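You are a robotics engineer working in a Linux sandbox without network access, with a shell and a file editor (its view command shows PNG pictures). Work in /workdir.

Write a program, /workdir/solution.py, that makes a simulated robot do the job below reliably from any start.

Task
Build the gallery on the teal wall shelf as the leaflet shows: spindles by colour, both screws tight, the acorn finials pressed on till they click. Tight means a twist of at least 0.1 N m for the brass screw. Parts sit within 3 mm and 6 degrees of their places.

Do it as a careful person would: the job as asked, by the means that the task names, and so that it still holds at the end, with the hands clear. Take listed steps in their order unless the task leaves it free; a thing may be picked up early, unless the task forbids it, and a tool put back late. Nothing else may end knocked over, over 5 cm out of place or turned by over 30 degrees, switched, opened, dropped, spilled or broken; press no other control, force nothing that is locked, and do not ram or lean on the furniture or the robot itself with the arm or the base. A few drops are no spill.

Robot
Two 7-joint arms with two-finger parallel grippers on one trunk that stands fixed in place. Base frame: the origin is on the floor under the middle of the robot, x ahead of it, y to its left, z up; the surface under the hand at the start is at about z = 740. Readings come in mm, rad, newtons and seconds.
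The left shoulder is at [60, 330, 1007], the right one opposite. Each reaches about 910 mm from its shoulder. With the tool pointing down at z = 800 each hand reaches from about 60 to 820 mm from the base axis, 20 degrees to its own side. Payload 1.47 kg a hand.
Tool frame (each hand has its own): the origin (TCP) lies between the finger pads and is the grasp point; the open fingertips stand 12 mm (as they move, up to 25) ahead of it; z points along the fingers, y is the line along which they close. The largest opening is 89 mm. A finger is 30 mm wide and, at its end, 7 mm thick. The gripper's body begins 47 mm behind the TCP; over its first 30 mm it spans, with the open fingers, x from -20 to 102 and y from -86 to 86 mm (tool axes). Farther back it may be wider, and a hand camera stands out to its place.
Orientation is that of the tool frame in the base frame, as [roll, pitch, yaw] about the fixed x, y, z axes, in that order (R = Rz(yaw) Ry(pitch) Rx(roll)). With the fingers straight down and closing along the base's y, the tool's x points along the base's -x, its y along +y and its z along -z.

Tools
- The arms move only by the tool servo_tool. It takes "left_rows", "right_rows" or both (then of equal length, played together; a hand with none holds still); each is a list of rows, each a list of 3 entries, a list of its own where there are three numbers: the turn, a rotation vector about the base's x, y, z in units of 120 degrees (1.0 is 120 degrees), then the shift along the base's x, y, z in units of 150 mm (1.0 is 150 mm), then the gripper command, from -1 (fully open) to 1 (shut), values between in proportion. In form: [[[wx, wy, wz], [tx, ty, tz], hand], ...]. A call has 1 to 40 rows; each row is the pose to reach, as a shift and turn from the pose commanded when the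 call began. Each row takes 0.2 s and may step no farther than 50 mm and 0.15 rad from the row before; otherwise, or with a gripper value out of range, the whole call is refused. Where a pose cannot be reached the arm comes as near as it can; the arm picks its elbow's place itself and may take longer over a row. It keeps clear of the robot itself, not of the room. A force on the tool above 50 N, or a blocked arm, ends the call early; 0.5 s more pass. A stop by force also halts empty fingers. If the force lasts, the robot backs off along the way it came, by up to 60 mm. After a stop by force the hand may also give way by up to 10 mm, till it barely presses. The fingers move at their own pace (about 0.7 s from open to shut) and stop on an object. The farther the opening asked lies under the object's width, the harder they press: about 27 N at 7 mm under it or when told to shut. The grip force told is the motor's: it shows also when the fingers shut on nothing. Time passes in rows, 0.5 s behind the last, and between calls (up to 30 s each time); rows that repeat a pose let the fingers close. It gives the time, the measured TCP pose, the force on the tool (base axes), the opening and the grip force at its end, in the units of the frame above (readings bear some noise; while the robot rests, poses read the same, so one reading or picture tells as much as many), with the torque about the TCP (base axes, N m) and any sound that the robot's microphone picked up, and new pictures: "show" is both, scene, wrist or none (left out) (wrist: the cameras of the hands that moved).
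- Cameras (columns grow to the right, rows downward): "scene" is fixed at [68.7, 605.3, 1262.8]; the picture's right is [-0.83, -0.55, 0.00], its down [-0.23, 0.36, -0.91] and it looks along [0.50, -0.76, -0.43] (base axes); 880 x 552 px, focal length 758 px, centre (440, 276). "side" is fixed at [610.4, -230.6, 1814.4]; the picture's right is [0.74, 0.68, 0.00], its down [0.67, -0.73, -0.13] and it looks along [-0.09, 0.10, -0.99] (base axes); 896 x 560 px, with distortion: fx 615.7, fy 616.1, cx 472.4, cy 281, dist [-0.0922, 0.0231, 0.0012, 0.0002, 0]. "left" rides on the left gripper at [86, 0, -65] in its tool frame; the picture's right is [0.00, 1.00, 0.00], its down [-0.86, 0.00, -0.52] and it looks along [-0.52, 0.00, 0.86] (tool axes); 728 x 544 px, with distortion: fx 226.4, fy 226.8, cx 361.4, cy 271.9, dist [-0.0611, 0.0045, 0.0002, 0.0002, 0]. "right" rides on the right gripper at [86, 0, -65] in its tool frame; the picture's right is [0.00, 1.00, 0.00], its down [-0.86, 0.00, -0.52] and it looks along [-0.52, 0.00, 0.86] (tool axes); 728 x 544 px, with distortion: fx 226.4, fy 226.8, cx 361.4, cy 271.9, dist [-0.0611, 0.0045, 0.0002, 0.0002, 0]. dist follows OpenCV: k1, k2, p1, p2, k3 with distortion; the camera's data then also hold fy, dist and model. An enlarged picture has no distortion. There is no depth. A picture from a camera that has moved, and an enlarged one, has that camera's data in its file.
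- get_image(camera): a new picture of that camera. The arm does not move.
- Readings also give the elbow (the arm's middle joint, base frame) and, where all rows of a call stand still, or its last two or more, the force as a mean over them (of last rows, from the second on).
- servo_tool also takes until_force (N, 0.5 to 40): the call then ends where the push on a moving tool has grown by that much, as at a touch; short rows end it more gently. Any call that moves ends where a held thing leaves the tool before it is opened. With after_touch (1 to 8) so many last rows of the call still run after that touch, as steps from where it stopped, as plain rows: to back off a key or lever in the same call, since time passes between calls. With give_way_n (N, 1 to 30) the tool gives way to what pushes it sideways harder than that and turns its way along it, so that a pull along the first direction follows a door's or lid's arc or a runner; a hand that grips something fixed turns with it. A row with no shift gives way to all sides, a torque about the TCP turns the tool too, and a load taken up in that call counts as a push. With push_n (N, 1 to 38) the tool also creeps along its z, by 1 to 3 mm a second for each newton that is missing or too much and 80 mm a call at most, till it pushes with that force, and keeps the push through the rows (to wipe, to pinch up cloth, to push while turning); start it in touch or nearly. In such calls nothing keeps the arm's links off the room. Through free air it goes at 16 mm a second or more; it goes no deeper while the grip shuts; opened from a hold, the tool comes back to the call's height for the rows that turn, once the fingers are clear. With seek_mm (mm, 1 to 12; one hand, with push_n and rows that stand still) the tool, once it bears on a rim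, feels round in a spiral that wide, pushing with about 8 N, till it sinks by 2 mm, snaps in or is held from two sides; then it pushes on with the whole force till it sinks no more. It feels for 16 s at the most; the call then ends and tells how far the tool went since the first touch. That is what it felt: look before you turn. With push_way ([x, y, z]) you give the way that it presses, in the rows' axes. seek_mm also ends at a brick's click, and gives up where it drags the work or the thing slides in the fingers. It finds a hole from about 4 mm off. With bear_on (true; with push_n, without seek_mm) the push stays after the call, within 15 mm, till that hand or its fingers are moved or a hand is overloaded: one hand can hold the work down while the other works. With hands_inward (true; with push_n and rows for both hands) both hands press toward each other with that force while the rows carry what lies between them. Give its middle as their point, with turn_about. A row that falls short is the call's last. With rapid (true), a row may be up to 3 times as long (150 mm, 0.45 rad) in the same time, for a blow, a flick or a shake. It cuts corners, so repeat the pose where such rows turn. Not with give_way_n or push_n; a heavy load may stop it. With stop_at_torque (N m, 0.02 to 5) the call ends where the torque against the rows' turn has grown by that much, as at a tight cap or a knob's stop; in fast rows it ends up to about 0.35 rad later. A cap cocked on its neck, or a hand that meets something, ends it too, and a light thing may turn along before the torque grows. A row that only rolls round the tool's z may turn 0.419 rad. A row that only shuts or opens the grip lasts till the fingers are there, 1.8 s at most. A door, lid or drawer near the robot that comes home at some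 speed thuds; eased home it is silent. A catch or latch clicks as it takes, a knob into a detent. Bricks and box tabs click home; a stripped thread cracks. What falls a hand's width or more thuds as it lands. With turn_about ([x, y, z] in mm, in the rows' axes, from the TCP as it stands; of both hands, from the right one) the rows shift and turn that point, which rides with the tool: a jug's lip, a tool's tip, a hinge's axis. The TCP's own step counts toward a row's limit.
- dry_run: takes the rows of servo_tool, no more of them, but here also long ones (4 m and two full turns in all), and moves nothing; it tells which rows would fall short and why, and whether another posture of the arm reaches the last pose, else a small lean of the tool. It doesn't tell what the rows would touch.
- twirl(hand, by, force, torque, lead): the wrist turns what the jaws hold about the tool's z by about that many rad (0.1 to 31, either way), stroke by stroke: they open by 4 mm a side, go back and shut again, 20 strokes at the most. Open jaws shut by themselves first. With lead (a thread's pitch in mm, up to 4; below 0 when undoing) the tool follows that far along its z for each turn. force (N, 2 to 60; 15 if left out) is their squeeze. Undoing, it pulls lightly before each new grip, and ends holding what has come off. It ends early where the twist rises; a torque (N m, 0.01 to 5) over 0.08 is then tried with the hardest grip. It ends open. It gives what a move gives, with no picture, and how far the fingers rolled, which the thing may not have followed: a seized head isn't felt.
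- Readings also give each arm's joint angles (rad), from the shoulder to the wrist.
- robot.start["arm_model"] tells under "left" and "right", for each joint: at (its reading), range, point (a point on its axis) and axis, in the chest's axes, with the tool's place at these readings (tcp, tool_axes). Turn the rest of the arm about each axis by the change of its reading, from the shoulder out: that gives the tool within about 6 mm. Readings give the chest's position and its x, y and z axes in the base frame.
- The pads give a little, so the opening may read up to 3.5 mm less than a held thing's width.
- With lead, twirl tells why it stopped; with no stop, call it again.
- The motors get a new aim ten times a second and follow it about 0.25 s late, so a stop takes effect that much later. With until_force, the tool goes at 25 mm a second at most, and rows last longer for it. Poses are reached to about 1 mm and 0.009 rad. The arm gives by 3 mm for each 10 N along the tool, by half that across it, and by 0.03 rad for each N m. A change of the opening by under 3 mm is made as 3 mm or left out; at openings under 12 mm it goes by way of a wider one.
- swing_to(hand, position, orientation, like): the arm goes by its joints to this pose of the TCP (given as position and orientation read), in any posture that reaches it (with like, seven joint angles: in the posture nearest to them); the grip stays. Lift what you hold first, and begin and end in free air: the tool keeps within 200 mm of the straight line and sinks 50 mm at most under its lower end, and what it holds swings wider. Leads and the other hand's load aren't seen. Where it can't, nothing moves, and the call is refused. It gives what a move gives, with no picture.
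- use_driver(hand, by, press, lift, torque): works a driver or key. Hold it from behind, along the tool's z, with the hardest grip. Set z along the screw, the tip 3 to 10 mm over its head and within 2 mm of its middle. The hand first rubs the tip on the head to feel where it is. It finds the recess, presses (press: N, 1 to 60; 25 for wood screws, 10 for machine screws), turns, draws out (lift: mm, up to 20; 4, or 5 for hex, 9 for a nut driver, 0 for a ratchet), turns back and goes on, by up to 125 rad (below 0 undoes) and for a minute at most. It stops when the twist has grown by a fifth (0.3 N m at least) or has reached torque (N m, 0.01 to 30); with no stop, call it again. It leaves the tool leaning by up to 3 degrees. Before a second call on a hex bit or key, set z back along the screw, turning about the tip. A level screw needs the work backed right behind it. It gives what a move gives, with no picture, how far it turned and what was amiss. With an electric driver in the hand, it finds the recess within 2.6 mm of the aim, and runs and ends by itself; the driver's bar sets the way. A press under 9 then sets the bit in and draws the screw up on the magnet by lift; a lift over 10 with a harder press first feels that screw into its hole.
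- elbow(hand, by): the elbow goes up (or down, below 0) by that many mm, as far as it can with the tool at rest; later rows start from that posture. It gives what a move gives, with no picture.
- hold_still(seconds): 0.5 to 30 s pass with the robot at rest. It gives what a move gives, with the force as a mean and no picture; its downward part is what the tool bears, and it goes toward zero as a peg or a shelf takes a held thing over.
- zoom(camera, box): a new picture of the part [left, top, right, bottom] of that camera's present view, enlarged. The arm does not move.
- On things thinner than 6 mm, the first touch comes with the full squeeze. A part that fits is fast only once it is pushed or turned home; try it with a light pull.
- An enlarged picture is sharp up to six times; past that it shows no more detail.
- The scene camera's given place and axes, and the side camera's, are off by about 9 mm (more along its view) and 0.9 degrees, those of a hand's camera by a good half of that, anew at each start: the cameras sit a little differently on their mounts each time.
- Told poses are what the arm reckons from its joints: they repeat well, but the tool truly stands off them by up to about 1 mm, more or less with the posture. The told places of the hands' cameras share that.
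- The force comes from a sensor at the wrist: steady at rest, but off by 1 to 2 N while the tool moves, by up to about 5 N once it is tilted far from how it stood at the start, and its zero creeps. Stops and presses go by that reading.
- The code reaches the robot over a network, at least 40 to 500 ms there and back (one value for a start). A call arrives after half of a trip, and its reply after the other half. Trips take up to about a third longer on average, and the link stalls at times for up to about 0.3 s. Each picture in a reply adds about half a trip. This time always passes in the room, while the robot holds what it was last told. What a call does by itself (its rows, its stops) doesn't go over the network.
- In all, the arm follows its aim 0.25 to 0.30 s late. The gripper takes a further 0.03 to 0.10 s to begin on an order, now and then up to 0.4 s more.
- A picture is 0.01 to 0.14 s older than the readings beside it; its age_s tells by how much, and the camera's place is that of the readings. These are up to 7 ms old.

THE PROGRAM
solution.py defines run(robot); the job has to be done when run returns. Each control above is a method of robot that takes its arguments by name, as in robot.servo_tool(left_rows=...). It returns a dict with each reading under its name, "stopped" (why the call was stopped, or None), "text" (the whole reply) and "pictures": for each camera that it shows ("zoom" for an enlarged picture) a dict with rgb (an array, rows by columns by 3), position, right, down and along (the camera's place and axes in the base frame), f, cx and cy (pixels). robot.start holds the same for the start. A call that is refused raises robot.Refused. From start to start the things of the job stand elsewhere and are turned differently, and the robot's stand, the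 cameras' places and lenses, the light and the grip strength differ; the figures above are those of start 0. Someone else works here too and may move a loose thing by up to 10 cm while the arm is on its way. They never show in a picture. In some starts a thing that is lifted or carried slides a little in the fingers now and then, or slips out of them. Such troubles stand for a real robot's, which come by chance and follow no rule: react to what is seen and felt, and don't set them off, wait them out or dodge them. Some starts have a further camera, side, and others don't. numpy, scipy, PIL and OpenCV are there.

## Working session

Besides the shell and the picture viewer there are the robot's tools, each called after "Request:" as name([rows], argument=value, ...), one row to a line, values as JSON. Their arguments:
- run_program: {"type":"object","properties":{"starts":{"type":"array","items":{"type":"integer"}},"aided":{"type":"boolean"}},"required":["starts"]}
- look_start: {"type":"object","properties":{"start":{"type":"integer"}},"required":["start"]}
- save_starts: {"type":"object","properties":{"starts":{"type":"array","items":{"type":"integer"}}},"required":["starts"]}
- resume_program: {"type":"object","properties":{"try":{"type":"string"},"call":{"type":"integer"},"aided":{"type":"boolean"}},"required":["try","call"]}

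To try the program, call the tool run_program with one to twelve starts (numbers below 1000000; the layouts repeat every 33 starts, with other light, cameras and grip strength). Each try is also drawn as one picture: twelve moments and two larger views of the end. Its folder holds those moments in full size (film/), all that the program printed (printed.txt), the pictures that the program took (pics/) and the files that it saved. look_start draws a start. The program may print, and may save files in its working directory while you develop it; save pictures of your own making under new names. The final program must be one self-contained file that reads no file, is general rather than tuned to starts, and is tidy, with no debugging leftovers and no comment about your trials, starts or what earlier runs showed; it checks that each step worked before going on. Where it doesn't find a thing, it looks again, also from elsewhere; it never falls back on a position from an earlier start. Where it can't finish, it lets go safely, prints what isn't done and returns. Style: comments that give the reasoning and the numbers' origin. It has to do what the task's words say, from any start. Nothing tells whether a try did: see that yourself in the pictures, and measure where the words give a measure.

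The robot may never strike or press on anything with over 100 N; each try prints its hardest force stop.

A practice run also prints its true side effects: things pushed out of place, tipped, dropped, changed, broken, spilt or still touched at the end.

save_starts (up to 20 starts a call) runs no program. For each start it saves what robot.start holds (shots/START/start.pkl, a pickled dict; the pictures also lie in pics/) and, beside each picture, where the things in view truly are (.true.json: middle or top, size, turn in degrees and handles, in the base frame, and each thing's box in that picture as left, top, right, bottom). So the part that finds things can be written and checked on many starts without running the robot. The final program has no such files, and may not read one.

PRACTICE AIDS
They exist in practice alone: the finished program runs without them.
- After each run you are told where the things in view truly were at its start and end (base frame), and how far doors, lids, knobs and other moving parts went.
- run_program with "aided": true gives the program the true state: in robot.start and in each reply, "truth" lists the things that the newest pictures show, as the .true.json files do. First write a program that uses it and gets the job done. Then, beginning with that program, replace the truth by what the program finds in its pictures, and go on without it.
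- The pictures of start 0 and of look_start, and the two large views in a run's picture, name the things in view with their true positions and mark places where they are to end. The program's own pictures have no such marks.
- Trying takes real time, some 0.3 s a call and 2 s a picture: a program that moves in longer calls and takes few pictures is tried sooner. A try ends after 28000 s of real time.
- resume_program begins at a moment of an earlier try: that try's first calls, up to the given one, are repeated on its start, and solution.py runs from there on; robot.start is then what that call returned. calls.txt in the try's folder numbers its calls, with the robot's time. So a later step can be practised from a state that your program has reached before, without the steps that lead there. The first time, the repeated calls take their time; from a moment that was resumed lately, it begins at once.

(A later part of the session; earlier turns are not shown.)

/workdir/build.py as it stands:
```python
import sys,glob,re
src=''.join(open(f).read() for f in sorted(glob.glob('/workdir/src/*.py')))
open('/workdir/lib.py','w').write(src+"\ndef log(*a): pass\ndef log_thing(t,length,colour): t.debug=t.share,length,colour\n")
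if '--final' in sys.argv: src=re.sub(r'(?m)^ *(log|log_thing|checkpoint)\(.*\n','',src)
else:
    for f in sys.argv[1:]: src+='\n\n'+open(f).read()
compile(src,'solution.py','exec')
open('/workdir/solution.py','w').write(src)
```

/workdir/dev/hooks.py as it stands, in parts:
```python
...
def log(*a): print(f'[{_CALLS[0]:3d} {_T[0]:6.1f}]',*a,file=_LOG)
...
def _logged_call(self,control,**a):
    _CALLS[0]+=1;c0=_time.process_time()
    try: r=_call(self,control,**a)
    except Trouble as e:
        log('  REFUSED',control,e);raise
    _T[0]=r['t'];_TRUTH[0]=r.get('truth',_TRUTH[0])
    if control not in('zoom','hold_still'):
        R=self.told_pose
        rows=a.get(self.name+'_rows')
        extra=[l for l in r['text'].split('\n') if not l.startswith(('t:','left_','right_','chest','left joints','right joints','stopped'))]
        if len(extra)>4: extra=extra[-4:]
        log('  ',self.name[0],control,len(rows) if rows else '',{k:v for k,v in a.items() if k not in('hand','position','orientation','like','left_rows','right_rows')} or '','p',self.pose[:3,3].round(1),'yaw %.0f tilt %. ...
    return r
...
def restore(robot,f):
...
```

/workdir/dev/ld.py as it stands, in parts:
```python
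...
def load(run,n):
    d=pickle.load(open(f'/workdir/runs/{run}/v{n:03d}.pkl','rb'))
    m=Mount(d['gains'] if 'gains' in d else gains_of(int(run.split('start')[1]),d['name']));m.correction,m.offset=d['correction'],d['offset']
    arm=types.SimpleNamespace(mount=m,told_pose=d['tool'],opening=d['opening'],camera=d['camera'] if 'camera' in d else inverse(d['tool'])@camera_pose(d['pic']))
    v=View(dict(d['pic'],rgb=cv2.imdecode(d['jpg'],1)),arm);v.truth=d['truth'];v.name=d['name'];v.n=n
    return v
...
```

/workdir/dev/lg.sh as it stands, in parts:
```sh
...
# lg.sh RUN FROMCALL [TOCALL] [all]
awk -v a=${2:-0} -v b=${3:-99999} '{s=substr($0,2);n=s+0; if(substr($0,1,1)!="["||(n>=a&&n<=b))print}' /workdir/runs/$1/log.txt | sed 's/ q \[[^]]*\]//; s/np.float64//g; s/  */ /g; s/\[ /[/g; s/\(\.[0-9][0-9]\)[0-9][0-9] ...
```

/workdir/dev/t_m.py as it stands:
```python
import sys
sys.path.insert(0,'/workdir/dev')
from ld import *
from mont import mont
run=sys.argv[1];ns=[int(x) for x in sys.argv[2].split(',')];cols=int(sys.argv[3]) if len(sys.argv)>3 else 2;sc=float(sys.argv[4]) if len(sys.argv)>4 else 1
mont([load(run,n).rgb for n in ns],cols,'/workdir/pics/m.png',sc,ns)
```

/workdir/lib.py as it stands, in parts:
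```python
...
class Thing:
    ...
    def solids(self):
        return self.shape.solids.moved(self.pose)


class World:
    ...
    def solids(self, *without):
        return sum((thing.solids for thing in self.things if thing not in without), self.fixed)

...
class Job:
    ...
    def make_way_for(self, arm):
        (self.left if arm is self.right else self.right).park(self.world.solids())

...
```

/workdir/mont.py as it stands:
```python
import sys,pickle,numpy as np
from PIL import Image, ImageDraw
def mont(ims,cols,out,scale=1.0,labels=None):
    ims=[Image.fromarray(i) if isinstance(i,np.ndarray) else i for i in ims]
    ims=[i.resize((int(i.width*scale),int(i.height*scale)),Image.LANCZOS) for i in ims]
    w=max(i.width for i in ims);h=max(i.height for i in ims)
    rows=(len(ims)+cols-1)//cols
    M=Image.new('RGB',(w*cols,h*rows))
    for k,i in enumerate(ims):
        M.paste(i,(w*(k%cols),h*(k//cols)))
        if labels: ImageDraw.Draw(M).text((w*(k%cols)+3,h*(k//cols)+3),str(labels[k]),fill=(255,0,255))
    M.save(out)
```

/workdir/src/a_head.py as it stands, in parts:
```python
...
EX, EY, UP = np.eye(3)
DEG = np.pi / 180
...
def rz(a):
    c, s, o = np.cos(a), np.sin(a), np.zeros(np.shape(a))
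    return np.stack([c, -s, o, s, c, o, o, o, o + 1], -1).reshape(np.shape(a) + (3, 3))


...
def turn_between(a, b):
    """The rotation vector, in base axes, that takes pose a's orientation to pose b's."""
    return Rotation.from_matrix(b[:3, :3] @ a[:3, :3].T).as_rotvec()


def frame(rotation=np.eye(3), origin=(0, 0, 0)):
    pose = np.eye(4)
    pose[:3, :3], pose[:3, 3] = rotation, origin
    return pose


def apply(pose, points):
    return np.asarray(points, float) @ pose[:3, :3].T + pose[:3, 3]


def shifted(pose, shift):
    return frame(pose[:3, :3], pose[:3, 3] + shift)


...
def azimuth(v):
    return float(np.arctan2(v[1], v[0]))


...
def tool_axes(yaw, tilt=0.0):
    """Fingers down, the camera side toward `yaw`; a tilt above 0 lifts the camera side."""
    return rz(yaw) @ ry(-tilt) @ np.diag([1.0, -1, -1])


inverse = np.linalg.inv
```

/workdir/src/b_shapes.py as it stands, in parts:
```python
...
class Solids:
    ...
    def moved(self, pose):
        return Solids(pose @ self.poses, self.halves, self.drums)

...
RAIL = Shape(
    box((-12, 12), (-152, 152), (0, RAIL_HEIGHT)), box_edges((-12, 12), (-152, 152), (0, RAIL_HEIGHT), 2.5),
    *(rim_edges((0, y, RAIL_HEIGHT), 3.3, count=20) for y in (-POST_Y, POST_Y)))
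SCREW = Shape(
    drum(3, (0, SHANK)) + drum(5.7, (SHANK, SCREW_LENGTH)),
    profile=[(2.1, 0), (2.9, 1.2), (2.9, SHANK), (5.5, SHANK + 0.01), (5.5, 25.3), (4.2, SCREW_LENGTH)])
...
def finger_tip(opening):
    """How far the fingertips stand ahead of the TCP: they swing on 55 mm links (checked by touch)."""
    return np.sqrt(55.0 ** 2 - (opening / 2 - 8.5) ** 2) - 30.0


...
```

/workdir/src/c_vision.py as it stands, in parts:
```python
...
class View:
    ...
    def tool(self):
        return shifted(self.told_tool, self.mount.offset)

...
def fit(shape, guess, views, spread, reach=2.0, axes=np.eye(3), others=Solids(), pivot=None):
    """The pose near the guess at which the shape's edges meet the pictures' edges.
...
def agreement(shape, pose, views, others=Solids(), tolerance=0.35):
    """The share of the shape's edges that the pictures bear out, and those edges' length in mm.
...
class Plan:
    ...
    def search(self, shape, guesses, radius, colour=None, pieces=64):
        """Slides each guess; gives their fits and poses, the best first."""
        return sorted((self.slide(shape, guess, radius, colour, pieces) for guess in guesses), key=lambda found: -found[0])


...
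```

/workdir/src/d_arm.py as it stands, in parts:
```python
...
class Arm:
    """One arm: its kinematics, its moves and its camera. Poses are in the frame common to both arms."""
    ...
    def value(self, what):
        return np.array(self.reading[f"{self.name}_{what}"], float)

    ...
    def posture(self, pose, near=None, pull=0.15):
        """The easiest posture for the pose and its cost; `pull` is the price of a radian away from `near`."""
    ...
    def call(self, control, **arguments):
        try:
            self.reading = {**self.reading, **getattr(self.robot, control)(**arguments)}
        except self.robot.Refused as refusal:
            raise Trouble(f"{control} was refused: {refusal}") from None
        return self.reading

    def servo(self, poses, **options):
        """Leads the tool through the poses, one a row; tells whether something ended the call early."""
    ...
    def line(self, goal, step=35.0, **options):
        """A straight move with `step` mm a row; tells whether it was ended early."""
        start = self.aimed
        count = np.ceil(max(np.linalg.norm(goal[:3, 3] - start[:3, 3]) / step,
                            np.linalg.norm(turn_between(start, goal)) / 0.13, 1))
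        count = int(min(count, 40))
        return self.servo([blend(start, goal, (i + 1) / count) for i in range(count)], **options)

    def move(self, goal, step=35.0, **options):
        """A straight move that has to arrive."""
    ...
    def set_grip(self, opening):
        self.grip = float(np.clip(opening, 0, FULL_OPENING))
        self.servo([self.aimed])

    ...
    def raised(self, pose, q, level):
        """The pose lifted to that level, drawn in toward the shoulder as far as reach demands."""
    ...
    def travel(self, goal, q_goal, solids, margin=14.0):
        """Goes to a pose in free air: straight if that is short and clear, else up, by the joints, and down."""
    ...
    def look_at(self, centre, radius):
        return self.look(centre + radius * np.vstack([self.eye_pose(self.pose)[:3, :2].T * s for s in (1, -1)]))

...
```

```bash
cd /workdir; grep -E "CHECKPOINT" runs/012_start14/log.txt | awk '{printf "%s:%s ",$(NF-3),$(NF-2)}'; echo; n=$(grep -n twirl runs/012_start14/log.txt | head -1 | cut -d: -f1); tail -n +$((n-9)) runs/012_start14/log.txt | grep -v -E " view |swing_to" | sed 's/ q \[[^]]*\]//; s/np.float64//g; s/  */ /g; s/\[ /[/g; s/yaw.*tilt [-0-9]* w/w/' | grep -v -E "servo_tool [0-9]+ p.*\] *$" | cut -c1-420 | head -48
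```

```text
76:0 112:1 144:2 172:3 201:4 230:5 241:5 244:5 272:6 301:7 331:8 360:9 389:10 421:11 450:12 476:13 527:14 559:15 592:15 624:15 655:16 690:17 
[565 853.4] seat [0.89 212.31] [-0. 0.22 -0.2 ] [0.09 0.71 0.45]
[567 857.3] r servo_tool 9 {'until_force': 2.5} p [608.9 -213. 880.3] w 18.9 0.0 F [-0.7 -0.1 0.2] T [0.02 -0.09 0.01] stopped in row 9 (right hand): the force on the tool changed by as much as was asked; the 
[567 857.3] touch [0.54 -0.39 0.02]
[569 917.6] r twirl {'by': 25, 'lead': 1.0, 'torque': 0.15} p [608.7 -212.3 886.8] w 17.2 0.1 F [-1. 0.2 3.4] T [0.02 -0.1 0.01] ['fingers rolled: 18.326', 'strokes: 7']
[569 917.6] ['chest axes: [[1.0, 0.0, 0.0001], [0.0, 1.0, 0.0], [-0.0001, 0.0, 1.0]]', 'fingers rolled: 18.326', 'strokes: 7'] ['stopped', 'text', 't', 'chest position', 'chest axes', 'truth', 'pictures', 'arm_model', '0.86 times; it has an f, cx and cy of its own', '1.43 times; it has an f, cx and cy of its own', '1.66 times; it has an f, cx and cy of its own', '1.26 times; it has an f, cx and cy of its own', '1.50 
[574 923.8] r twirl {'by': 12, 'lead': 0.02, 'torque': 0.15} p [606.3 -211.5 886.8] w 0.0 0.1 F [-0.3 0. 0.6] T [0.06 -0.06 0. ] the grip shut on nothing ['fingers rolled: 0.0', 'strokes: 0']
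[574 923.8] ['fingers rolled: 0.0', 'strokes: 0', 'stopped: the grip shut on nothing']
[579 930.4] r twirl {'by': 12, 'lead': 0.02, 'torque': 0.15} p [606.7 -212.8 887.2] w 0.0 20.7 F [-0.6 0.2 0.7] T [0.04 -0.05 0.01] the jaws are shut, and hold nothing ['fingers rolled: 0.0', 'strokes: 0']
[579 930.4] ['fingers rolled: 0.0', 'strokes: 0', 'stopped: the jaws are shut, and hold nothing']
[583 935.9] r twirl {'by': 12, 'lead': 0.02, 'torque': 0.15} p [607.4 -211.7 887.4] w 0.0 22.7 F [-1. 0.2 0.5] T [0.03 -0.11 0.01] the jaws are shut, and hold nothing ['fingers rolled: 0.0', 'strokes: 0']
[583 935.9] ['fingers rolled: 0.0', 'strokes: 0', 'stopped: the jaws are shut, and hold nothing']
[587 941.5] r twirl {'by': 12, 'lead': 0.02, 'torque': 0.15} p [607.6 -212.1 886.9] w 0.0 22.9 F [-1. 0.5 0.6] T [-0.01 -0.11 0.01] the jaws are shut, and hold nothing ['fingers rolled: 0.0', 'strokes: 0']
[587 941.5] ['fingers rolled: 0.0', 'strokes: 0', 'stopped: the jaws are shut, and hold nothing']
[592 945.4] CHECKPOINT 592 15 cpu 173
[599 958.5] seat [0.85 210.55] [-0.61 -0.45 -0.3 ] [0.71 -0.16 4.08]
[601 962.4] l servo_tool 9 {'until_force': 2.5} p [607.7 56. 880.6] w 19.1 0.0 F [-0.3 0.2 1.3] T [0.01 -0.02 0. ] stopped in row 9 (left hand): the force on the tool changed by as much as was asked; the c 
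[601 962.4] touch [0.52 -0.72 0.43]
[603 1027.8] l twirl {'by': 25, 'lead': 1.0, 'torque': 0.15} p [607.5 56.2 883.7] w 16.3 0.0 F [0.1 0.2 0.8] T [0. 0.01 0. ] ['fingers rolled: 19.199', 'strokes: 7']
[603 1027.8] ['chest axes: [[1.0, 0.0, 0.0], [0.0, 1.0, 0.0], [0.0, 0.0, 1.0]]', 'fingers rolled: 19.199', 'strokes: 7'] ['stopped', 'text', 't', 'chest position', 'chest axes', 'truth', 'pictures', 'arm_model', '1.45 times; it has an f, cx and cy of its own', '1.57 times; it has an f, cx and cy of its own', '1.26 times; it has an f, cx and cy of its own', '1.47 times; it has an f, cx and cy of its own', 'stopped in 
[607 1077.2] l twirl {'by': 12, 'lead': 0.02, 'torque': 0.15} p [609.2 57. 880.9] w 17.2 0.1 F [0.1 -0.2 0.4] T [0.06 0.02 0. ] ['fingers rolled: 12.008', 'strokes: 5']
[607 1077.2] ['chest axes: [[1.0, 0.0, 0.0], [0.0, 1.0, 0.0], [0.0, 0.0, 1.0]]', 'fingers rolled: 12.008', 'strokes: 5']
[611 1124.7] l twirl {'by': 12, 'lead': 0.02, 'torque': 0.15} p [608.3 58. 880.9] w 17.2 0.0 F [0. 0.1 0.5] T [0.02 -0.01 -0.01] it turns too hard, or the strokes slip, at about 0.13 N m ['fingers rolled: 7.941', 'strokes: 5']
[611 1124.7] ['fingers rolled: 7.941', 'strokes: 5', 'stopped: it turns too hard, or the strokes slip, at about 0.13 N m']
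[615 1128.8] l twirl {'by': 12, 'lead': 0.02, 'torque': 0.15} p [607.5 56.6 884.4] w 0.0 20.3 F [-0.1 -0.2 0.6] T [0.06 -0.02 0. ] the grip shut on nothing ['fingers rolled: 0.0', 'strokes: 0']
[615 1128.8] ['fingers rolled: 0.0', 'strokes: 0', 'stopped: the grip shut on nothing']
[619 1146.0] l twirl {'by': 12, 'lead': 0.02, 'torque': 0.15} p [607.7 56.5 883.5] w 0.0 22.8 F [0. -0.6 0.7] T [0.05 -0.02 0. ] the grip shut on nothing ['fingers rolled: 0.0', 'strokes: 1']
[619 1146.0] ['fingers rolled: 0.0', 'strokes: 1', 'stopped: the grip shut on nothing']
[624 1149.9] CHECKPOINT 624 15 cpu 175
[631 1163.7] inspect finial [543.1 -449.64 759.34] [-0.13 0.99 -0.08] [0.98 149.17 0.76] moved [-0.1 -0.15 -0.01]
[631 1163.7] plan right Hold 3.2 [542.49 -445.01 776.24] yaw 98 tilt -4 33.2 -> [608.36 -212.83 855.49] yaw 75 tilt 90
[635 1168.6] approach [543.18 -449.47 758.38] [-0.13 0.99 -0.04] ((0.9999036537904894), (136.1256938983163)) 1.4386625516479816
[636 1171.2] r servo_tool 5 {'until_force': 4} p [542.9 -445.3 776.3] w 32.9 0.0 F [-0.7 -0.1 0.3] T [0.04 -0.09 0.01] 
[637 1172.5] picked [-17.45 0.03 18.42] [1. -0. -0.03] [-0.7 -0.2 0.3]
[644 1181.2] settled [-0.57 0.12 0.01] [-1.83 0.07 1.31]
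[644 1181.2] held [1. 0.96 0.55 0.57 0.41 0.36 0.96 0.95 0.48 0.5 0.5 ] [-0.59 0.23 0.15] [0.01 -1.51 0.19]
[644 1181.2] seat [0.56 131.24] [-1. -0.93 -0.05] [0.04 0.1 0.1 ]
[647 1184.4] settled [0.13 -0.28 0.15] [-4.3 0.48 1.35]
[647 1184.4] held [1. 0.96 0.59 0.58 0.53 0.28 0.96 0.95 0.46 0.4 0.42] [-0.44 0.01 0.43] [0. -0.95 0.16]
[647 1184.4] seat [1. 81.69] [-0.14 -1.09 -0.05] [0.03 -0.18 -0.96]
[649 1187.9] r servo_tool 6 {'until_force': 22} p [604. -230.1 870.1] w 20.7 27.9 F [-3.6 -0.7 14.6] T [0.25 0.03 -0.16] ['heard: snap']
[651 1189.1] held [1. 0.96 0.94 0.49 0.67 0.75] [1.66 0.02 0.86] [-0.01 -0.53 -0.06]
[651 1189.1] INSERTED finial [0.84 1.96 -3.37] [1.02 2.62 -1.69] [-3.3 -0.7 14.3]
[655 1193.7] CHECKPOINT 655 16 cpu 182
[663 1206.9] inspect finial [625.27 -483.41 753.94] [-0.67 0.6 0.43] [1. 132.54 0.62] moved [-0.67 -0.23 -0.96]
[663 1206.9] plan right Hold 5.4 [617.08 -480.23 770.63] yaw -48 tilt 64 33.2 -> [607.79 57.17 855.49] yaw 60 tilt 0
[670 1216.5] approach [625.39 -483.16 755.27] [-0.67 0.61 0.42] ((0.9377178355397487), (137.29287728894633)) 1.3894306244820345
[671 1219.2] r servo_tool 5 {'until_force': 4} p [616.6 -480.3 770.6] w 33.6 0.1 F [-0.5 -0.1 0.2] T [0.04 -0.01 0.06] 
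[672 1220.3] picked [-10.68 -0.89 28.72] [-0.01 0. -1. ] [-0.6 -0.1 0.2]
```

```bash
cd /workdir; cat > dev/lg.sh <<'E'
#!/bin/bash
# lg.sh RUN FROMCALL [TOCALL] [all]
awk -v a=${2:-0} -v b=${3:-99999} '{s=substr($0,2);n=s+0; if(substr($0,1,1)=="["&&n>=a&&n<=b)print}' /workdir/runs/$1/log.txt | sed 's/ q \[[^]]*\]//; s/np.float64//g; s/  */ /g; s/\[ /[/g; s/\(\.[0-9][0-9]\)[0-9][0-9]*/\1/g; s/stopped in row \([0-9]*\) ([a-z]* hand): /STOP\1 /; s/the force on the tool changed by.*/force/; s/servo_tool/sv/; s/^\[\([0-9]*\) [0-9.]*\]/\1/' | if [ -z "$4" ]; then grep -v -E " sv [0-9]+ p.*\] *$|swing_to.*\] *$| view [0-9]"; else cat; fi | cut -c1-${W:-220}
E
W=150 dev/lg.sh 012_start14 566 579 all | grep -v "\['"; W=150 dev/lg.sh 012_start14 601 615 all | grep -v "\['"
```

```text
566 r sv 1 p [608. -212. 891.9] yaw 0 tilt -0 w 18.9 0.0 F [-0.5 -0.2 -0.1] T [0.03 -0.06 0.01] 
567 r sv 9 {'until_force': 2.5} p [608.9 -213. 880.3] yaw 0 tilt -0 w 18.9 0.0 F [-0.7 -0.1 0.2] T [0.02 -0.09 0.01] STOP9 force
567 touch [0.54 -0.39 0.02]
568 r sv 1 p [607.4 -211.9 885.8] yaw 0 tilt 0 w 18.9 0.0 F [-0.5 -0.2 -0.1] T [0.05 -0.06 0. ] 
571 view 140 right f 974
572 r sv 1 p [610.4 -214. 884.6] yaw -150 tilt -1 w 17.9 0.9 F [-0.6 -1.4 6.6] T [-0.03 -0.1 0.01] 
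573 r sv 1 p [609.8 -213.1 883.3] yaw -150 tilt -1 w 19.1 3.8 F [0.7 -1.5 10.6] T [-0.02 -0.09 0. ] 
574 r twirl {'by': 12, 'lead': 0.02, 'torque': 0.15} p [606.3 -211.5 886.8] yaw -150 tilt -0 w 0.0 0.1 F [-0.3 0. 0.6] T [0.06 -0.06 0. ] the grip shu
576 view 141 right f 984
577 r sv 1 p [609.7 -211.8 884.8] yaw -150 tilt -0 w 19.6 0.0 F [-1. 0.3 4.1] T [0.02 -0.1 0.02] 
578 r sv 1 p [608.5 -213.3 881.1] yaw -150 tilt -0 w 20.0 0.1 F [-0.5 0.1 3.8] T [0.03 -0.07 0.02] 
579 r twirl {'by': 12, 'lead': 0.02, 'torque': 0.15} p [606.7 -212.8 887.2] yaw -150 tilt 0 w 0.0 20.7 F [-0.6 0.2 0.7] T [0.04 -0.05 0.01] the jaws a
601 l sv 9 {'until_force': 2.5} p [607.7 56. 880.6] yaw 0 tilt -0 w 19.1 0.0 F [-0.3 0.2 1.3] T [0.01 -0.02 0. ] STOP9 force
601 touch [0.52 -0.72 0.43]
602 l sv 1 p [606.5 57.5 886.1] yaw 0 tilt -0 w 19.1 0.2 F [-0.2 -0.1 0.6] T [0.03 -0.02 0. ] 
605 view 147 left f 1086
606 l sv 1 p [608.7 57. 881.3] yaw 160 tilt -1 w 19.1 0.2 F [0. -0.3 0.8] T [0.07 -0.01 0. ] 
609 view 148 left f 1062
610 l sv 1 p [607.3 57.3 882.4] yaw -168 tilt -0 w 17.2 0.1 F [-0.2 0.3 0.5] T [-0.02 -0.04 -0.01] 
611 l twirl {'by': 12, 'lead': 0.02, 'torque': 0.15} p [608.3 58. 880.9] yaw -116 tilt 1 w 17.2 0.0 F [0. 0.1 0.5] T [0.02 -0.01 -0.01] it turns too h
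613 view 149 left f 1065
614 l sv 1 p [606.5 56.6 881.9] yaw -116 tilt 1 w 17.2 0.1 F [0. -0.2 0.4] T [0.05 0. 0. ] 
615 l twirl {'by': 12, 'lead': 0.02, 'torque': 0.15} p [607.5 56.6 884.4] yaw -116 tilt 1 w 0.0 20.3 F [-0.1 -0.2 0.6] T [0.06 -0.02 0. ] the grip shu
```

```bash
cd /workdir; python3 dev/t_m.py 012_start14 139,140,141,146,147,148,149,152,158 3 0.66; grep -E "view (139|146|152|158)" runs/012_start14/log.txt
```

```text
[565  853.4] view 139 right f 1083
[599  958.5] view 146 left f 1206
[624 1149.9] view 152 left f 1264
[651 1189.1] view 158 right f 1119
```

View /workdir/pics/m.png

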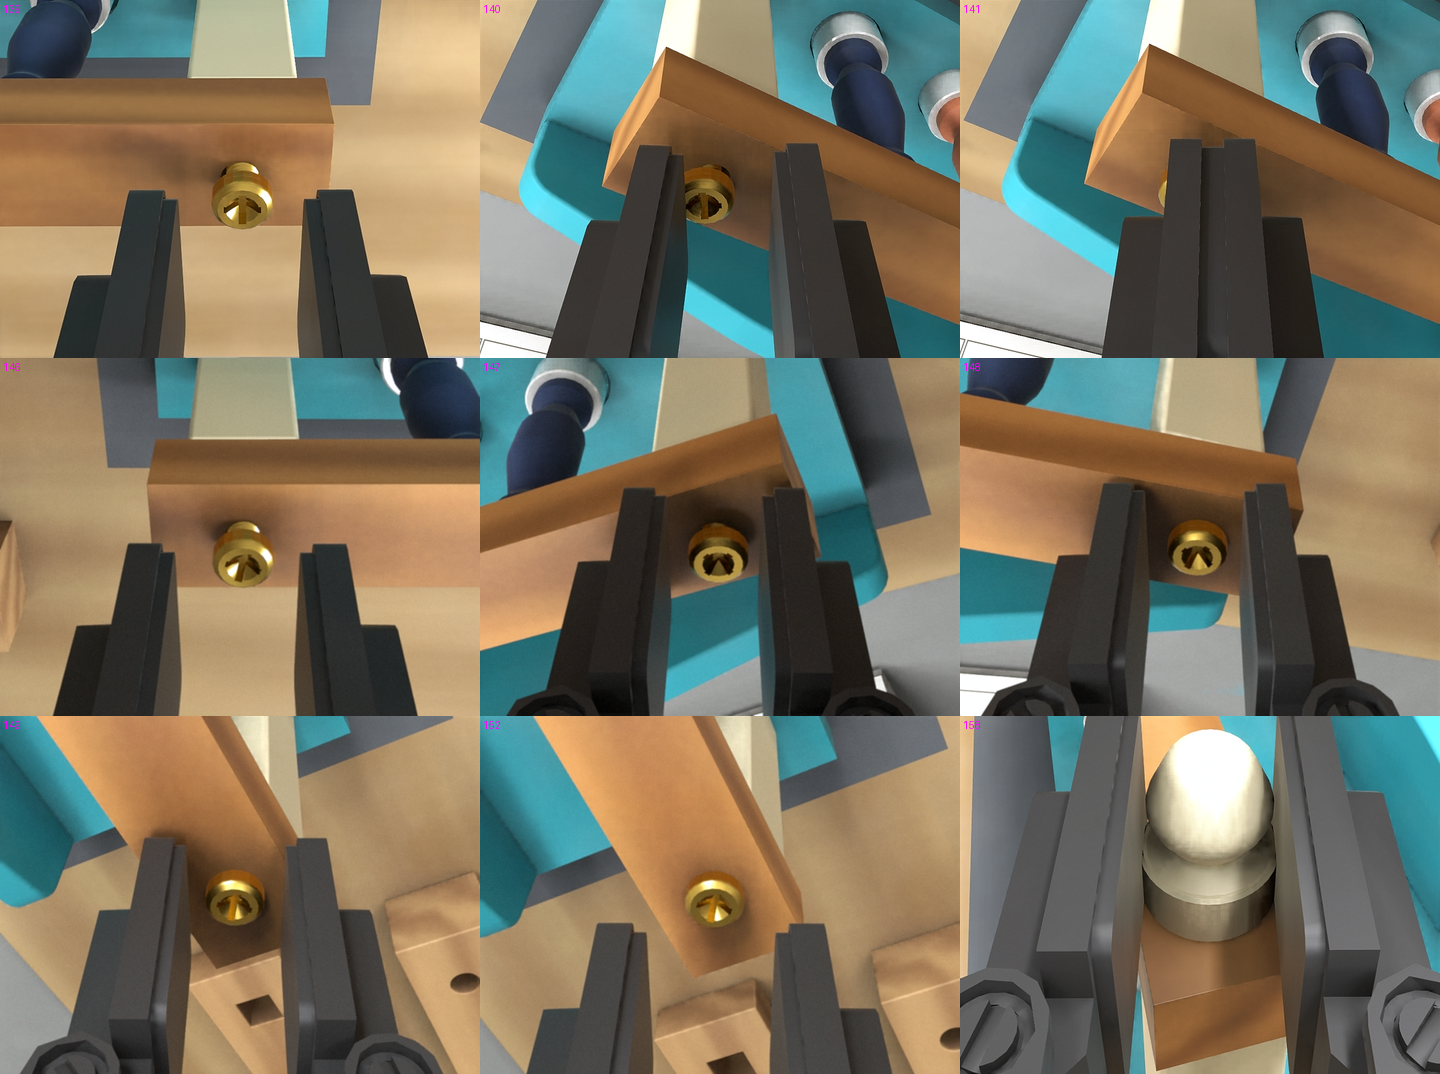

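```bash
cd /workdir/dev; python3 - <<'E'
from ld import *
import sys
cp=pickle.load(open('/workdir/runs/012_start14/cp0559.pkl','rb'));S=cp['shelf'];print(S[:3,3])
for n in (139,140,141,142,146,147,148,149,152):
    v=load('012_start14',n);y=-135 if n<145 else 135
    R=S@frame(origin=(0,0,70));err=fit(RAIL,R,[v],(2,2,.5,.003,.003,.005),3,pivot=apply(S,(0,y,86)))
    best=None
    for h in np.arange(-6,1.1,1):
        p=fit(SCREW,err@frame(origin=(0,y,h)),[v],(.3,.3,1,.003,.003,.003),1.5,others=RAIL.solids.moved(err));a=agreement(SCREW,p,[v],RAIL.solids.moved(err))[0]
        if best is None or a>best[0]: best=a,p
    print(n,'tool',v.tool[:3,3],v.tool[:3,2]/DEG,'tips',apply(v.tool,(0,0,25)),'hole',apply(err,(0,y,16)),'%.2f'%agreement(RAIL,err,[v])[0],'head up %.2f'%((inverse(err)@best[1])[2,3]+6),'%.2f'%best[0])
E
sed -n '569,572p' ../runs/012_start14/calls.txt | cut -c1-300; grep -A3 "^\[569" ../runs/012_start14/log.txt | cut -c1-330 | head -1;  grep -A3 "^\[567" ../runs/012_start14/log.txt | cut -c1-330 | head -1
```

```text
[608.08 -77.83 769.49]
139 tool [ 608.5 -213.   901.3] [  0.11   0.09 -57.3 ] tips [ 608.55 -212.96  876.3 ] hole [ 608.36 -212.6   855.29] 0.97 head up 4.72 0.92
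140 tool [ 608.7 -212.3  886.7] [  0.36   0.64 -57.29] tips [ 608.86 -212.02  861.7 ] hole [ 609.2  -214.05  855.36] 0.95 head up 1.84 0.47
141 tool [ 606.4 -211.5  886.8] [ -0.1    0.18 -57.3 ] tips [ 606.36 -211.42  861.8 ] hole [ 608.39 -213.94  855.45] 0.99 head up 0.00 0.00
142 tool [ 606.8 -213.   887. ] [ -0.36   0.16 -57.29] tips [ 606.64 -212.93  862.  ] hole [ 609.58 -213.15  855.34] 0.99 head up -0.00 0.00
146 tool [607.6   57.3  900.61] [ -0.11   0.09 -57.3 ] tips [607.55  57.34 875.61] hole [607.1   56.73 855.07] 0.95 head up 4.06 0.97
147 tool [607.5   56.2  883.71] [  0.72  -0.05 -57.29] tips [607.81  56.18 858.71] hole [608.01  56.2  855.2 ] 0.96 head up 2.41 0.77
148 tool [609.2   57.   880.91] [  0.63  -1.01 -57.28] tips [609.47  56.56 855.92] hole [609.77  57.17 855.1 ] 0.96 head up -0.53 0.90
149 tool [608.3   58.   880.91] [  1.04  -1.08 -57.28] tips [608.75  57.53 855.92] hole [609.2   56.93 854.97] 0.84 head up -0.89 0.93
152 tool [607.5   57.1  908.31] [  1.32  -1.18 -57.27] tips [608.07  56.59 883.32] hole [609.32  56.74 855.08] 0.96 head up -0.41 0.65
569 917.6 s twirl
570 918.8 s hold_still
571 919.0 s zoom
572 920.2 s servo_tool
[569  917.6]    r twirl  {'by': 25, 'lead': 1.0, 'torque': 0.15} p [ 608.7 -212.3  886.8] yaw -150 tilt -1 w 17.2 0.1 F [-1.   0.2  3.4] T [ 0.02 -0.1   0.01] q [ 0.48  0.39 -0.31  1.79  0.15  0.98  2.72]  ['fingers rolled: 18.326', 'strokes: 7']
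[567  857.3]    r servo_tool 9 {'until_force': 2.5} p [ 608.9 -213.   880.3] yaw 0 tilt -0 w 18.9 0.0 F [-0.7 -0.1  0.2] T [ 0.02 -0.09  0.01] q [ 0.11  0.39  0.11  1.79 -0.05  0.96  0.24] stopped in row 9 (right hand): the force on the tool changed by as much as was asked; the  
```

```bash
cd /workdir; for r in 9 14; do echo == $r; grep -E "INSERTED|TROUBLE|FAILED" runs/012_start$r/log.txt | sed 's/  */ /g; s/\[ /[/g; s/INSERTED //' | cut -c1-110; done; grep -E " settled" runs/012_start14/log.txt | sed 's/  */ /g; s/\[ /[/g' | cut -d' ' -f4- | head -12 | tr '\n' ';'
```

```text
== 9
[98 168.6] post [0.06 -0.26 12.48] [-1.27 0.01 12.72] [-0.2 0.1 -0.1]
[108 179.0] post [0.8 -0.18 -1.14] [0.98 -0.24 -1.06] [-3.9 1.2 7.4]
[137 214.9] post [0.57 -0. -0.17] [0.56 -1.29 -1.17] [-3.3 2.6 8.6]
[165 255.7] ferrule [-0.05 -0.49 -0.09] [-0.05 -0.44 -0.11] [-0.2 0.3 0.6]
[191 290.3] ferrule [0.57 -0.56 -0.29] [0.7 -0.42 -0.48] [0. 0.2 1. ]
[222 336.3] ferrule [-0.23 0.4 -0.31] [-0.24 0.41 -0.26] [0.1 0.2 0.1]
[252 376.6] ferrule [-0.36 -0.82 -0.2 ] [-0.33 -0.89 -0.14] [-0.5 0.2 0. ]
[282 418.5] ferrule [0.95 0.65 -0.59] [0.91 0.63 -0.57] [-0.4 -0.5 4.7]
[313 465.7] blue spindle [0.66 -0.23 -0.85] [-0.01 0.73 -0.68] [-3.9 1.5 10.7]
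[342 509.7] orange spindle [0.79 0.15 -1.31] [0.6 0.4 -1.25] [-3.9 2. 10.8]
[371 554.3] yellow spindle [1.45 -0.66 -0.83] [0.81 -0.12 -0.7 ] [-2.9 0.8 9.5]
[400 598.1] orange spindle [1.41 -0.47 -0.45] [0.37 0.53 -0.27] [-2.9 1.7 9.2]
[429 641.1] blue spindle [0.76 -0.55 -0.96] [0.38 -0.62 -0.89] [-4. 1.4 9.2]
[457 679.6] rail [0.58 -0.12 -0.08] [0.58 -0.11 -0.08] [-1.8 0.4 8.4]
[527 792.5] screw [0.64 -0.19 -2.97] [0.79 0.05 -3.4 ] [-0.8 -0.9 3.3]
[531 796.4] TROUBLE no part in reach
[531 796.4] TROUBLE no part in reach
[531 796.4] TROUBLE no part in reach
[531 796.4] FAILED no part in reach
== 14
[98 174.5] post [0.73 -0.16 -0.72] [0.01 -3.52 2.91] [-1.9 2.4 9.1]
[108 185.2] post [-0.06 0.85 -1.87] [-0.25 0.15 -1.94] [-3. 4.1 8.7]
[140 229.9] post [0.7 -0.17 -0.46] [1.86 -0.28 -1.41] [-3.9 -1.1 9.8]
[168 272.6] ferrule [0.46 0.1 -0.06] [0.47 0.1 -0. ] [0.2 -0.1 0.3]
[197 314.9] ferrule [0.13 0.57 0. ] [0.14 0.57 -0.04] [-0.1 -0.1 0. ]
[226 358.4] ferrule [0.57 0.84 -0.17] [0.58 0.81 -0.16] [-0.4 -0.1 0. ]
[241 379.5] TROUBLE the ferrule is not under the fingers
[244 384.1] TROUBLE the ferrule is not where it was
[268 425.1] ferrule [0.41 0.2 -0.16] [0.51 0.39 -0.27] [-0.3 0.1 -0.2]
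[297 464.6] ferrule [-0.02 0.26 -0.3 ] [-0.01 0.35 -0.34] [-0.5 0. -0.2]
[327 512.1] blue spindle [0.39 -0.22 -1.7 ] [0.01 0.02 -1.51] [-2.6 2.4 7.9]
[356 555.5] orange spindle [0.7 -0.29 -1.59] [0.51 -0.05 -1.56] [-2.6 2.7 8.5]
[385 603.1] yellow spindle [0.93 -0.18 -1.81] [0.74 -0.19 -1.72] [-1.6 1.4 7. ]
[417 653.3] orange spindle [1.27 0.45 -0.28] [0.26 -0.07 -0.17] [-3.6 -1. 10.2]
[446 697.9] blue spindle [0.42 -0.02 -0.62] [0.34 -0.31 -0.52] [-0.9 -0.1 0.3]
[472 734.0] rail [0.76 0.5 -0.25] [0.81 0.48 -0.15] [-2.8 -1. 9.2]
[503 774.6] screw [-0.39 0.1 15.4 ] [-0.6 0.12 15.15] [-0.9 0. -0.4]
[513 784.1] screw [-0.15 -0.56 14.7 ] [-0.5 -0.99 14.59] [-1. 0.2 0.1]
[523 794.5] screw [-0.15 0.83 -2.34] [-0.15 0.8 -2.64] [-1.2 -0.3 4.6]
[555 840.8] screw [0.77 0.18 -2.78] [0.69 0.14 -3.01] [-0.3 -0.2 2.9]
[651 1189.1] finial [0.84 1.96 -3.37] [1.02 2.62 -1.69] [-3.3 -0.7 14.3]
[686 1240.5] finial [1.53 -0.23 -1.56] [1.41 -0.93 -1.26] [-2.2 -2.2 11.4]
[-0.49 0.16 -0.34] [-2.44 -5.6 -0.28];[-0.47 0.2 -0.2 ] [4.57 -3.4 2.38];[-0.51 0. -0.21] [-0.48 -2.45 -2.72];[0. -0.11 0.5 ] [0.63 1.32 0.18];[-0.2 -0.06 -0.34] [0.57 1.33 0.05];[-0.71 0.11 0.31] [-3.1 1.42 -2.21];[0.06 0.28 0.56] [-1.46 0.81 -0.1 ];[0.31 -0.03 0.28] [-0.77 -1.54 -0.1 ];[0.04 0.07 0.3 ] [-0.69 -0.59 0.1 ];[0.25 0.16 0.14] [1.18 -2.09 0.11];[-0.28 0.03 0.12] [0.32 -1.93 -0.3 ];[-0. 0.47 0.5 ] [-1.55 -3.82 -0.29];
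```

```bash
cd /workdir; W=170 dev/lg.sh 012_start7 84 130 | grep -v settled; W=170 dev/lg.sh 012_start10 195 240 | grep -v settled
```

```text
86 approach [499.65 133.69 791.12] [0. 0. 1.] ((0.96), (181.21)) 0.61
87 r sv 7 {'until_force': 4} p [498.5 131.9 826.9] yaw 44 tilt 15 w 34.3 0.1 F [-0.3 0.1 -0.4] T [-0.02 -0.05 -0.02] 
88 picked [-18.27 -0.42 76.3 ] [0.26 -0. -0.97] [-0.2 -0.2 0.3]
94 held [0.79 0.75 0.45 0.51 0.48 0.44] [0.15 -0.38 -0.32] [-0.23 -0.42 -0.22]
94 seat [1. 244.03] [0.21 0.4 -0.09] [-0.16 0.14 0.49]
97 held [0.78 0.78 0.6 0.5 0.39 0.39] [-0.5 -0.04 0.48] [-0.35 0.3 -0.04]
97 seat [1. 189.4] [0.32 0.2 -0.11] [-0.09 0.08 0.73]
99 r sv 8 {'until_force': 12, 'give_way_n': 3} p [656.6 -262.8 845.1] yaw 0 tilt 15 w 22.1 28.3 F [-0.5 0.2 -0.5] T [-0.04 -0.01 -0.02] STOP5 force
101 held [0.82 0.63 0.61 0.65 0.64 0.62] [0.11 0.1 -0.55] [0.19 -0.83 -0.11]
101 INSERTED post [0.58 0.02 13.03] [-0.07 0.03 13.59] [0. -0.1 0. ]
104 held [0.86 0.62 0.65 0.45 0.46 0.42] [-0.04 0.02 0.04] [-0.01 0.13 -0.06]
104 seat [0.99 183.58] [0.3 0.2 -0.14] [-0.13 0.08 0.36]
107 held [0.8 0.55 0.6 0.46 0.4 0.4 ] [-0.02 -0.02 0.02] [0.01 -0.02 0.06]
107 seat [1. 184.45] [0.21 0.06 -0.05] [-0.05 0.11 0.33]
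109 r sv 8 {'until_force': 12, 'give_way_n': 3} p [656.4 -263. 845.4] yaw -0 tilt 16 w 22.1 28.0 F [-1.3 0.9 0. ] T [-0.02 0.02 -0.01] STOP5 force
111 held [0.8 0.59 0.6 0.59 0.68 0.52] [-0.13 0.01 -0.06] [-0.03 -0.22 -0. ]
111 INSERTED post [0.2 -0.27 13.25] [-0.1 -0.3 13.28] [-1.5 1.3 -1.1]
114 held [0.82 0.63 0.61 0.49 0.44 0.44] [0.03 0.03 -0.02] [0.03 -0.01 -0.02]
114 seat [1. 187.24] [0.13 0.23 -0.13] [-0.11 0.09 1.03]
117 held [0.79 0.58 0.6 0.52 0.46 0.48] [0.19 -0.02 -0.16] [-0.08 -0.13 0.01]
117 seat [1. 188.22] [0.4 0.14 -0.14] [-0.09 0.14 1.38]
119 r sv 8 {'until_force': 12, 'give_way_n': 3} p [657.3 -263.4 845.7] yaw -0 tilt 16 w 22.1 28.1 F [-0.4 0.2 -0.2] T [-0.05 -0.01 -0.02] STOP5 force
121 held [0.85 0.6 0.57 0.6 0.63 0.54] [-0.35 -0.04 -0.26] [-0.09 -0.86 0.06]
121 INSERTED post [1.44 -0.63 14.13] [0.39 -0.64 14.28] [-0.2 0.3 0. ]
122 TROUBLE it does not go in
122 FAILED it does not go in
197 inspect ferrule [587.95 -74.75 757.9 ] [-0. 0. 1.] [1. 166.75 0.88] moved [-0.1 0.32 0. ]
197 plan right Hold 2.1 [587.95 -74.74 780.34] yaw 168 tilt -0 34 -> [659.41 -78.56 767.89] yaw -120 tilt 0
201 approach [587.94 -74.8 757.26] [-0. 0. 1.] ((0.99), (182.67)) 0.64
202 r sv 3 {'until_force': 4} p [587.6 -75. 779.7] yaw 168 tilt -0 w 33.6 0.0 F [-0.5 0. 0.2] T [-0.02 -0.07 0. ] 
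203 picked [-0.3 0.27 29.54] [-0. 0. -1.] [-0.6 -0.1 0.1]
207 held [0.94 0.9 0.31 0.28 0.19 0.26] [0.2 -0.14 -0.2 ] [-0.06 0.25 0. ]
207 seat [0.7 88.39] [0.29 -0.2 -0. ] [0.11 0. -4.69]
210 held [0.93 0.89 0.35 0.31 0.26 0.21] [0.05 -0.01 -0.04] [-0.01 0.02 0. ]
210 seat [0.71 58.65] [0.04 0.17 0.01] [0.05 0.01 -2.02]
212 r sv 4 {'until_force': 6} p [660.3 -78.3 799.8] yaw -120 tilt -0 w 21.6 28.1 F [-0.3 0. 0.2] T [-0.03 -0.05 0. ] STOP4 force
214 held [0.95 0.91 0.2 0.18 0.23 0.26] [0.04 -0. -0.09] [-0.05 -0.17 0. ]
214 INSERTED ferrule [-0.31 0.64 2.7 ] [-0.32 0.63 2.79] [-0.1 -0.2 0.3]
217 held [0.94 0.9 0.33 0.22 0.26 0.21] [0.02 -0.01 0.04] [-0.02 0.04 -0. ]
217 seat [0.73 50.07] [0.08 0.31 0.02] [0.05 0.01 -1.68]
220 held [0.94 0.9 0.3 0.21 0.14 0.21] [-0.03 0.02 -0.01] [-0.03 0. 0. ]
220 seat [0.66 52.66] [0.02 -0.05 0. ] [0.06 0. -1.97]
222 r sv 4 {'until_force': 6} p [658.4 -78.9 799.8] yaw -120 tilt -1 w 21.6 27.6 F [-0.2 0.2 0.9] T [-0.05 -0.03 0. ] STOP4 force
224 held [0.94 0.9 0.15 0.25 0.22 0.2 ] [0.02 0.01 -0.04] [-0.04 0.19 -0. ]
224 INSERTED ferrule [-0.56 -0.25 2.68] [-0.6 -0.27 2.72] [-0.3 0.2 0.5]
227 held [0.94 0.9 0.32 0.19 0.12 0.2 ] [0. -0.02 0.03] [-0.03 0.06 -0. ]
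227 seat [0.67 48.41] [-0.42 0.05 -0. ] [0.05 -0. -1.67]
230 held [0.93 0.89 0.32 0.2 0.11 0.2 ] [-0.01 0.01 -0. ] [0.01 -0.03 -0. ]
230 seat [0.69 50.55] [-0.34 0.02 0. ] [0.06 -0. -1.97]
232 r sv 4 {'until_force': 6} p [658.6 -78.7 799.7] yaw -120 tilt -1 w 21.6 27.5 F [-0.4 -0.2 0.5] T [-0.02 -0.01 -0.01] STOP4 force
234 held [0.94 0.9 0.2 0.28 0.26 0.2 ] [-0.03 -0. 0.03] [-0.03 0.23 -0. ]
234 INSERTED ferrule [-0.1 0.07 2.59] [-0.11 0.08 2.55] [-0.2 -0.3 0. ]
235 TROUBLE it does not go in
235 FAILED it does not go in
```

```bash
cd /workdir; grep -E "^\[(107|111|121) .*view" runs/012_start7/log.txt;  grep -E "^\[(210|214|224|234) .*view" runs/012_start10/log.txt; cat > dev/t_v.py <<'E'
from ld import *
from mont import mont
import sys,re
ims=[];lab=[]
for a in sys.argv[3:]:
    run,calls=a.split(':');txt=open(f'/workdir/runs/{run}/log.txt').read()
    for c in calls.split(','):
        n=int(re.search(r'\[ *%s +[0-9.]+\] view (\d+)'%c,txt).group(1));ims.append(load(run,n).rgb);lab.append(f'{c} v{n}')
mont(ims,int(sys.argv[1]),'/workdir/pics/m.png',float(sys.argv[2]),lab)
E
cd dev; python3 t_v.py 3 0.66 012_start7:107,111,121 012_start10:210,224,234
```

```text
[107  180.5] view 28 right f 810
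[111  184.4] view 29 right f 818
[121  192.9] view 32 right f 832
[210  320.6] view 53 right f 1342
[214  324.5] view 54 right f 1342
[224  333.1] view 57 right f 1342
[234  341.7] view 60 right f 1340
```

View /workdir/pics/m.png

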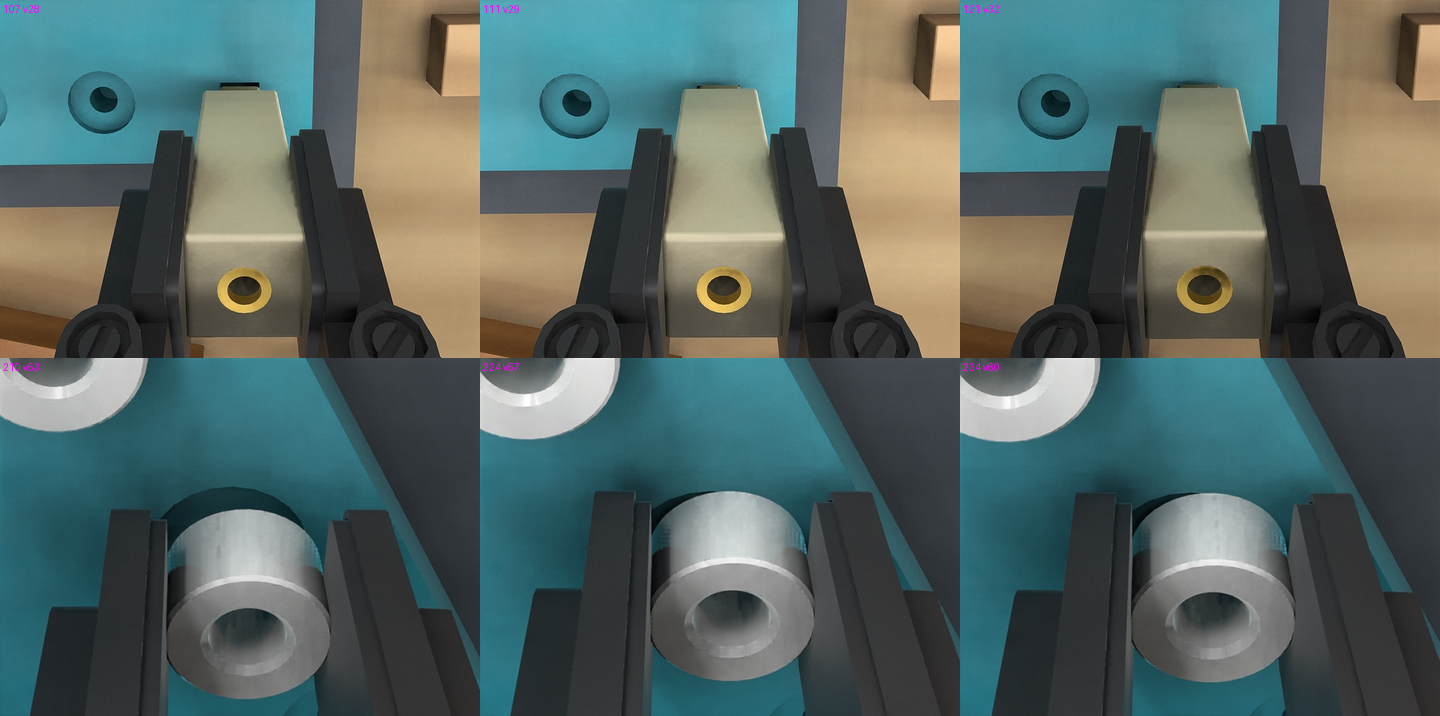

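```bash
cd /workdir
cat > dev/x_tw.py <<'E'
EXPERIMENT={}
def run(robot):
    job=restore(robot,'/workdir/runs/012_start14/cp0559.pkl');world=job.world
    seat=job.steps[4][0];head=seat.rim;arm=job.right
    job.make_way_for(arm)
    pose=frame(tool_axes(0),head+finger_tip(19)*UP);q=arm.posture(pose)[0]
    arm.set_grip(23);over,q=arm.raised(pose,q,pose[2,3]+20);arm.travel(over,q,world.solids())
    def where():
        v=arm.look_at(head,30);R=world.shelf@frame(origin=(0,0,70));err=fit(RAIL,R,[v],(2,2,.4,.003,.003,.005),3,pivot=head)
        h=apply(err,(0,-135,16));log('HOLE in tool',apply(inverse(v.tool),h),'base',h,'T',arm.value('ft_torque'),arm.value('wrist_force'),arm.joints);return h
    h=where();pose=frame(pose[:3,:3],h+25*UP)
    arm.move(shifted(pose,4*UP));arm.line(shifted(pose,-5*UP),2,until_force=2.5);z=arm.pose[2,3];log('touch',z-pose[2,3]);pose[2,3]=z
    def at(a,dz): return shifted(pose@frame(rz(a)),dz*UP)
    def roll(a,b,za,zb,**o):
        n=int(np.ceil(abs(b-a)/0.4));return arm.servo([at(a+(b-a)*(i+1)/n,za+(zb-za)*(i+1)/n) for i in range(n)],**o)
    a=0
    for k in range(11):
        roll(a,-2.0,1.5,1.5);a=-2.0
        if k%3==0: where()
        arm.set_grip(0);log('shut',arm.opening,arm.value('wrist_force'),arm.value('ft_torque'))
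        n=10;st=arm.servo([at(-2+4*(i+1)/n,1.5-0.64*(i+1)/n) for i in range(n)],stop_at_torque=0.08) if k>3 else arm.servo([at(-2+4*(i+1)/n,1.5-0.64*(i+1)/n) for i in range(n)])
        a=azimuth((inverse(pose)@arm.pose)[:,0]);log('rolled',k,'%.2f'%a,st,arm.opening,arm.value('wrist_force'),arm.value('ft_torque'),arm.pose[:3,3]-pose[:3,3])
        arm.set_grip(23)
        if st: break
    where()
    for dz in (1.2,0.4):
        roll(a,0,1.5,1.5);a=0;arm.move(at(0,dz));arm.set_grip(0);arm.call('hold_still',seconds=0.5);log('shut',dz,arm.opening,arm.value('grasp_force'),arm.value('wrist_force'),arm.value('ft_torque'),arm.pose[:3,3]-pose[:3,3])
        for a in (0.05,0.1,0.2,0.3,0.5,0.8):
            arm.servo([at(a,dz)]);t=arm.value('ft_torque');arm.call('hold_still',seconds=0.5);log('twist',a,'%.3f'%azimuth((inverse(pose)@arm.pose)[:,0]),arm.opening,arm.value('wrist_force'),(t*1e3).round(),(arm.value('ft_torque')*1e3).round())
        arm.set_grip(23);where()
E
python3 build.py dev/hooks.py dev/x_tw.py; sed -i 's/^        rows=a.get/        rows=a.get/' dev/hooks.py; python3 - <<'E'
s=open('/workdir/src/d_arm.py').read()
s=s.replace('''np.linalg.norm(turn_between(start, goal)) / 0.13, 1))''','''np.linalg.norm(turn_between(start, goal)) / 0.13, 1))''')
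E
sed -n 557,560p runs/012_start14/calls.txt
```

```text
557 843.6 s servo_tool
558 844.8 s hold_still
559 845.0 s zoom
560 846.2 s servo_tool
```

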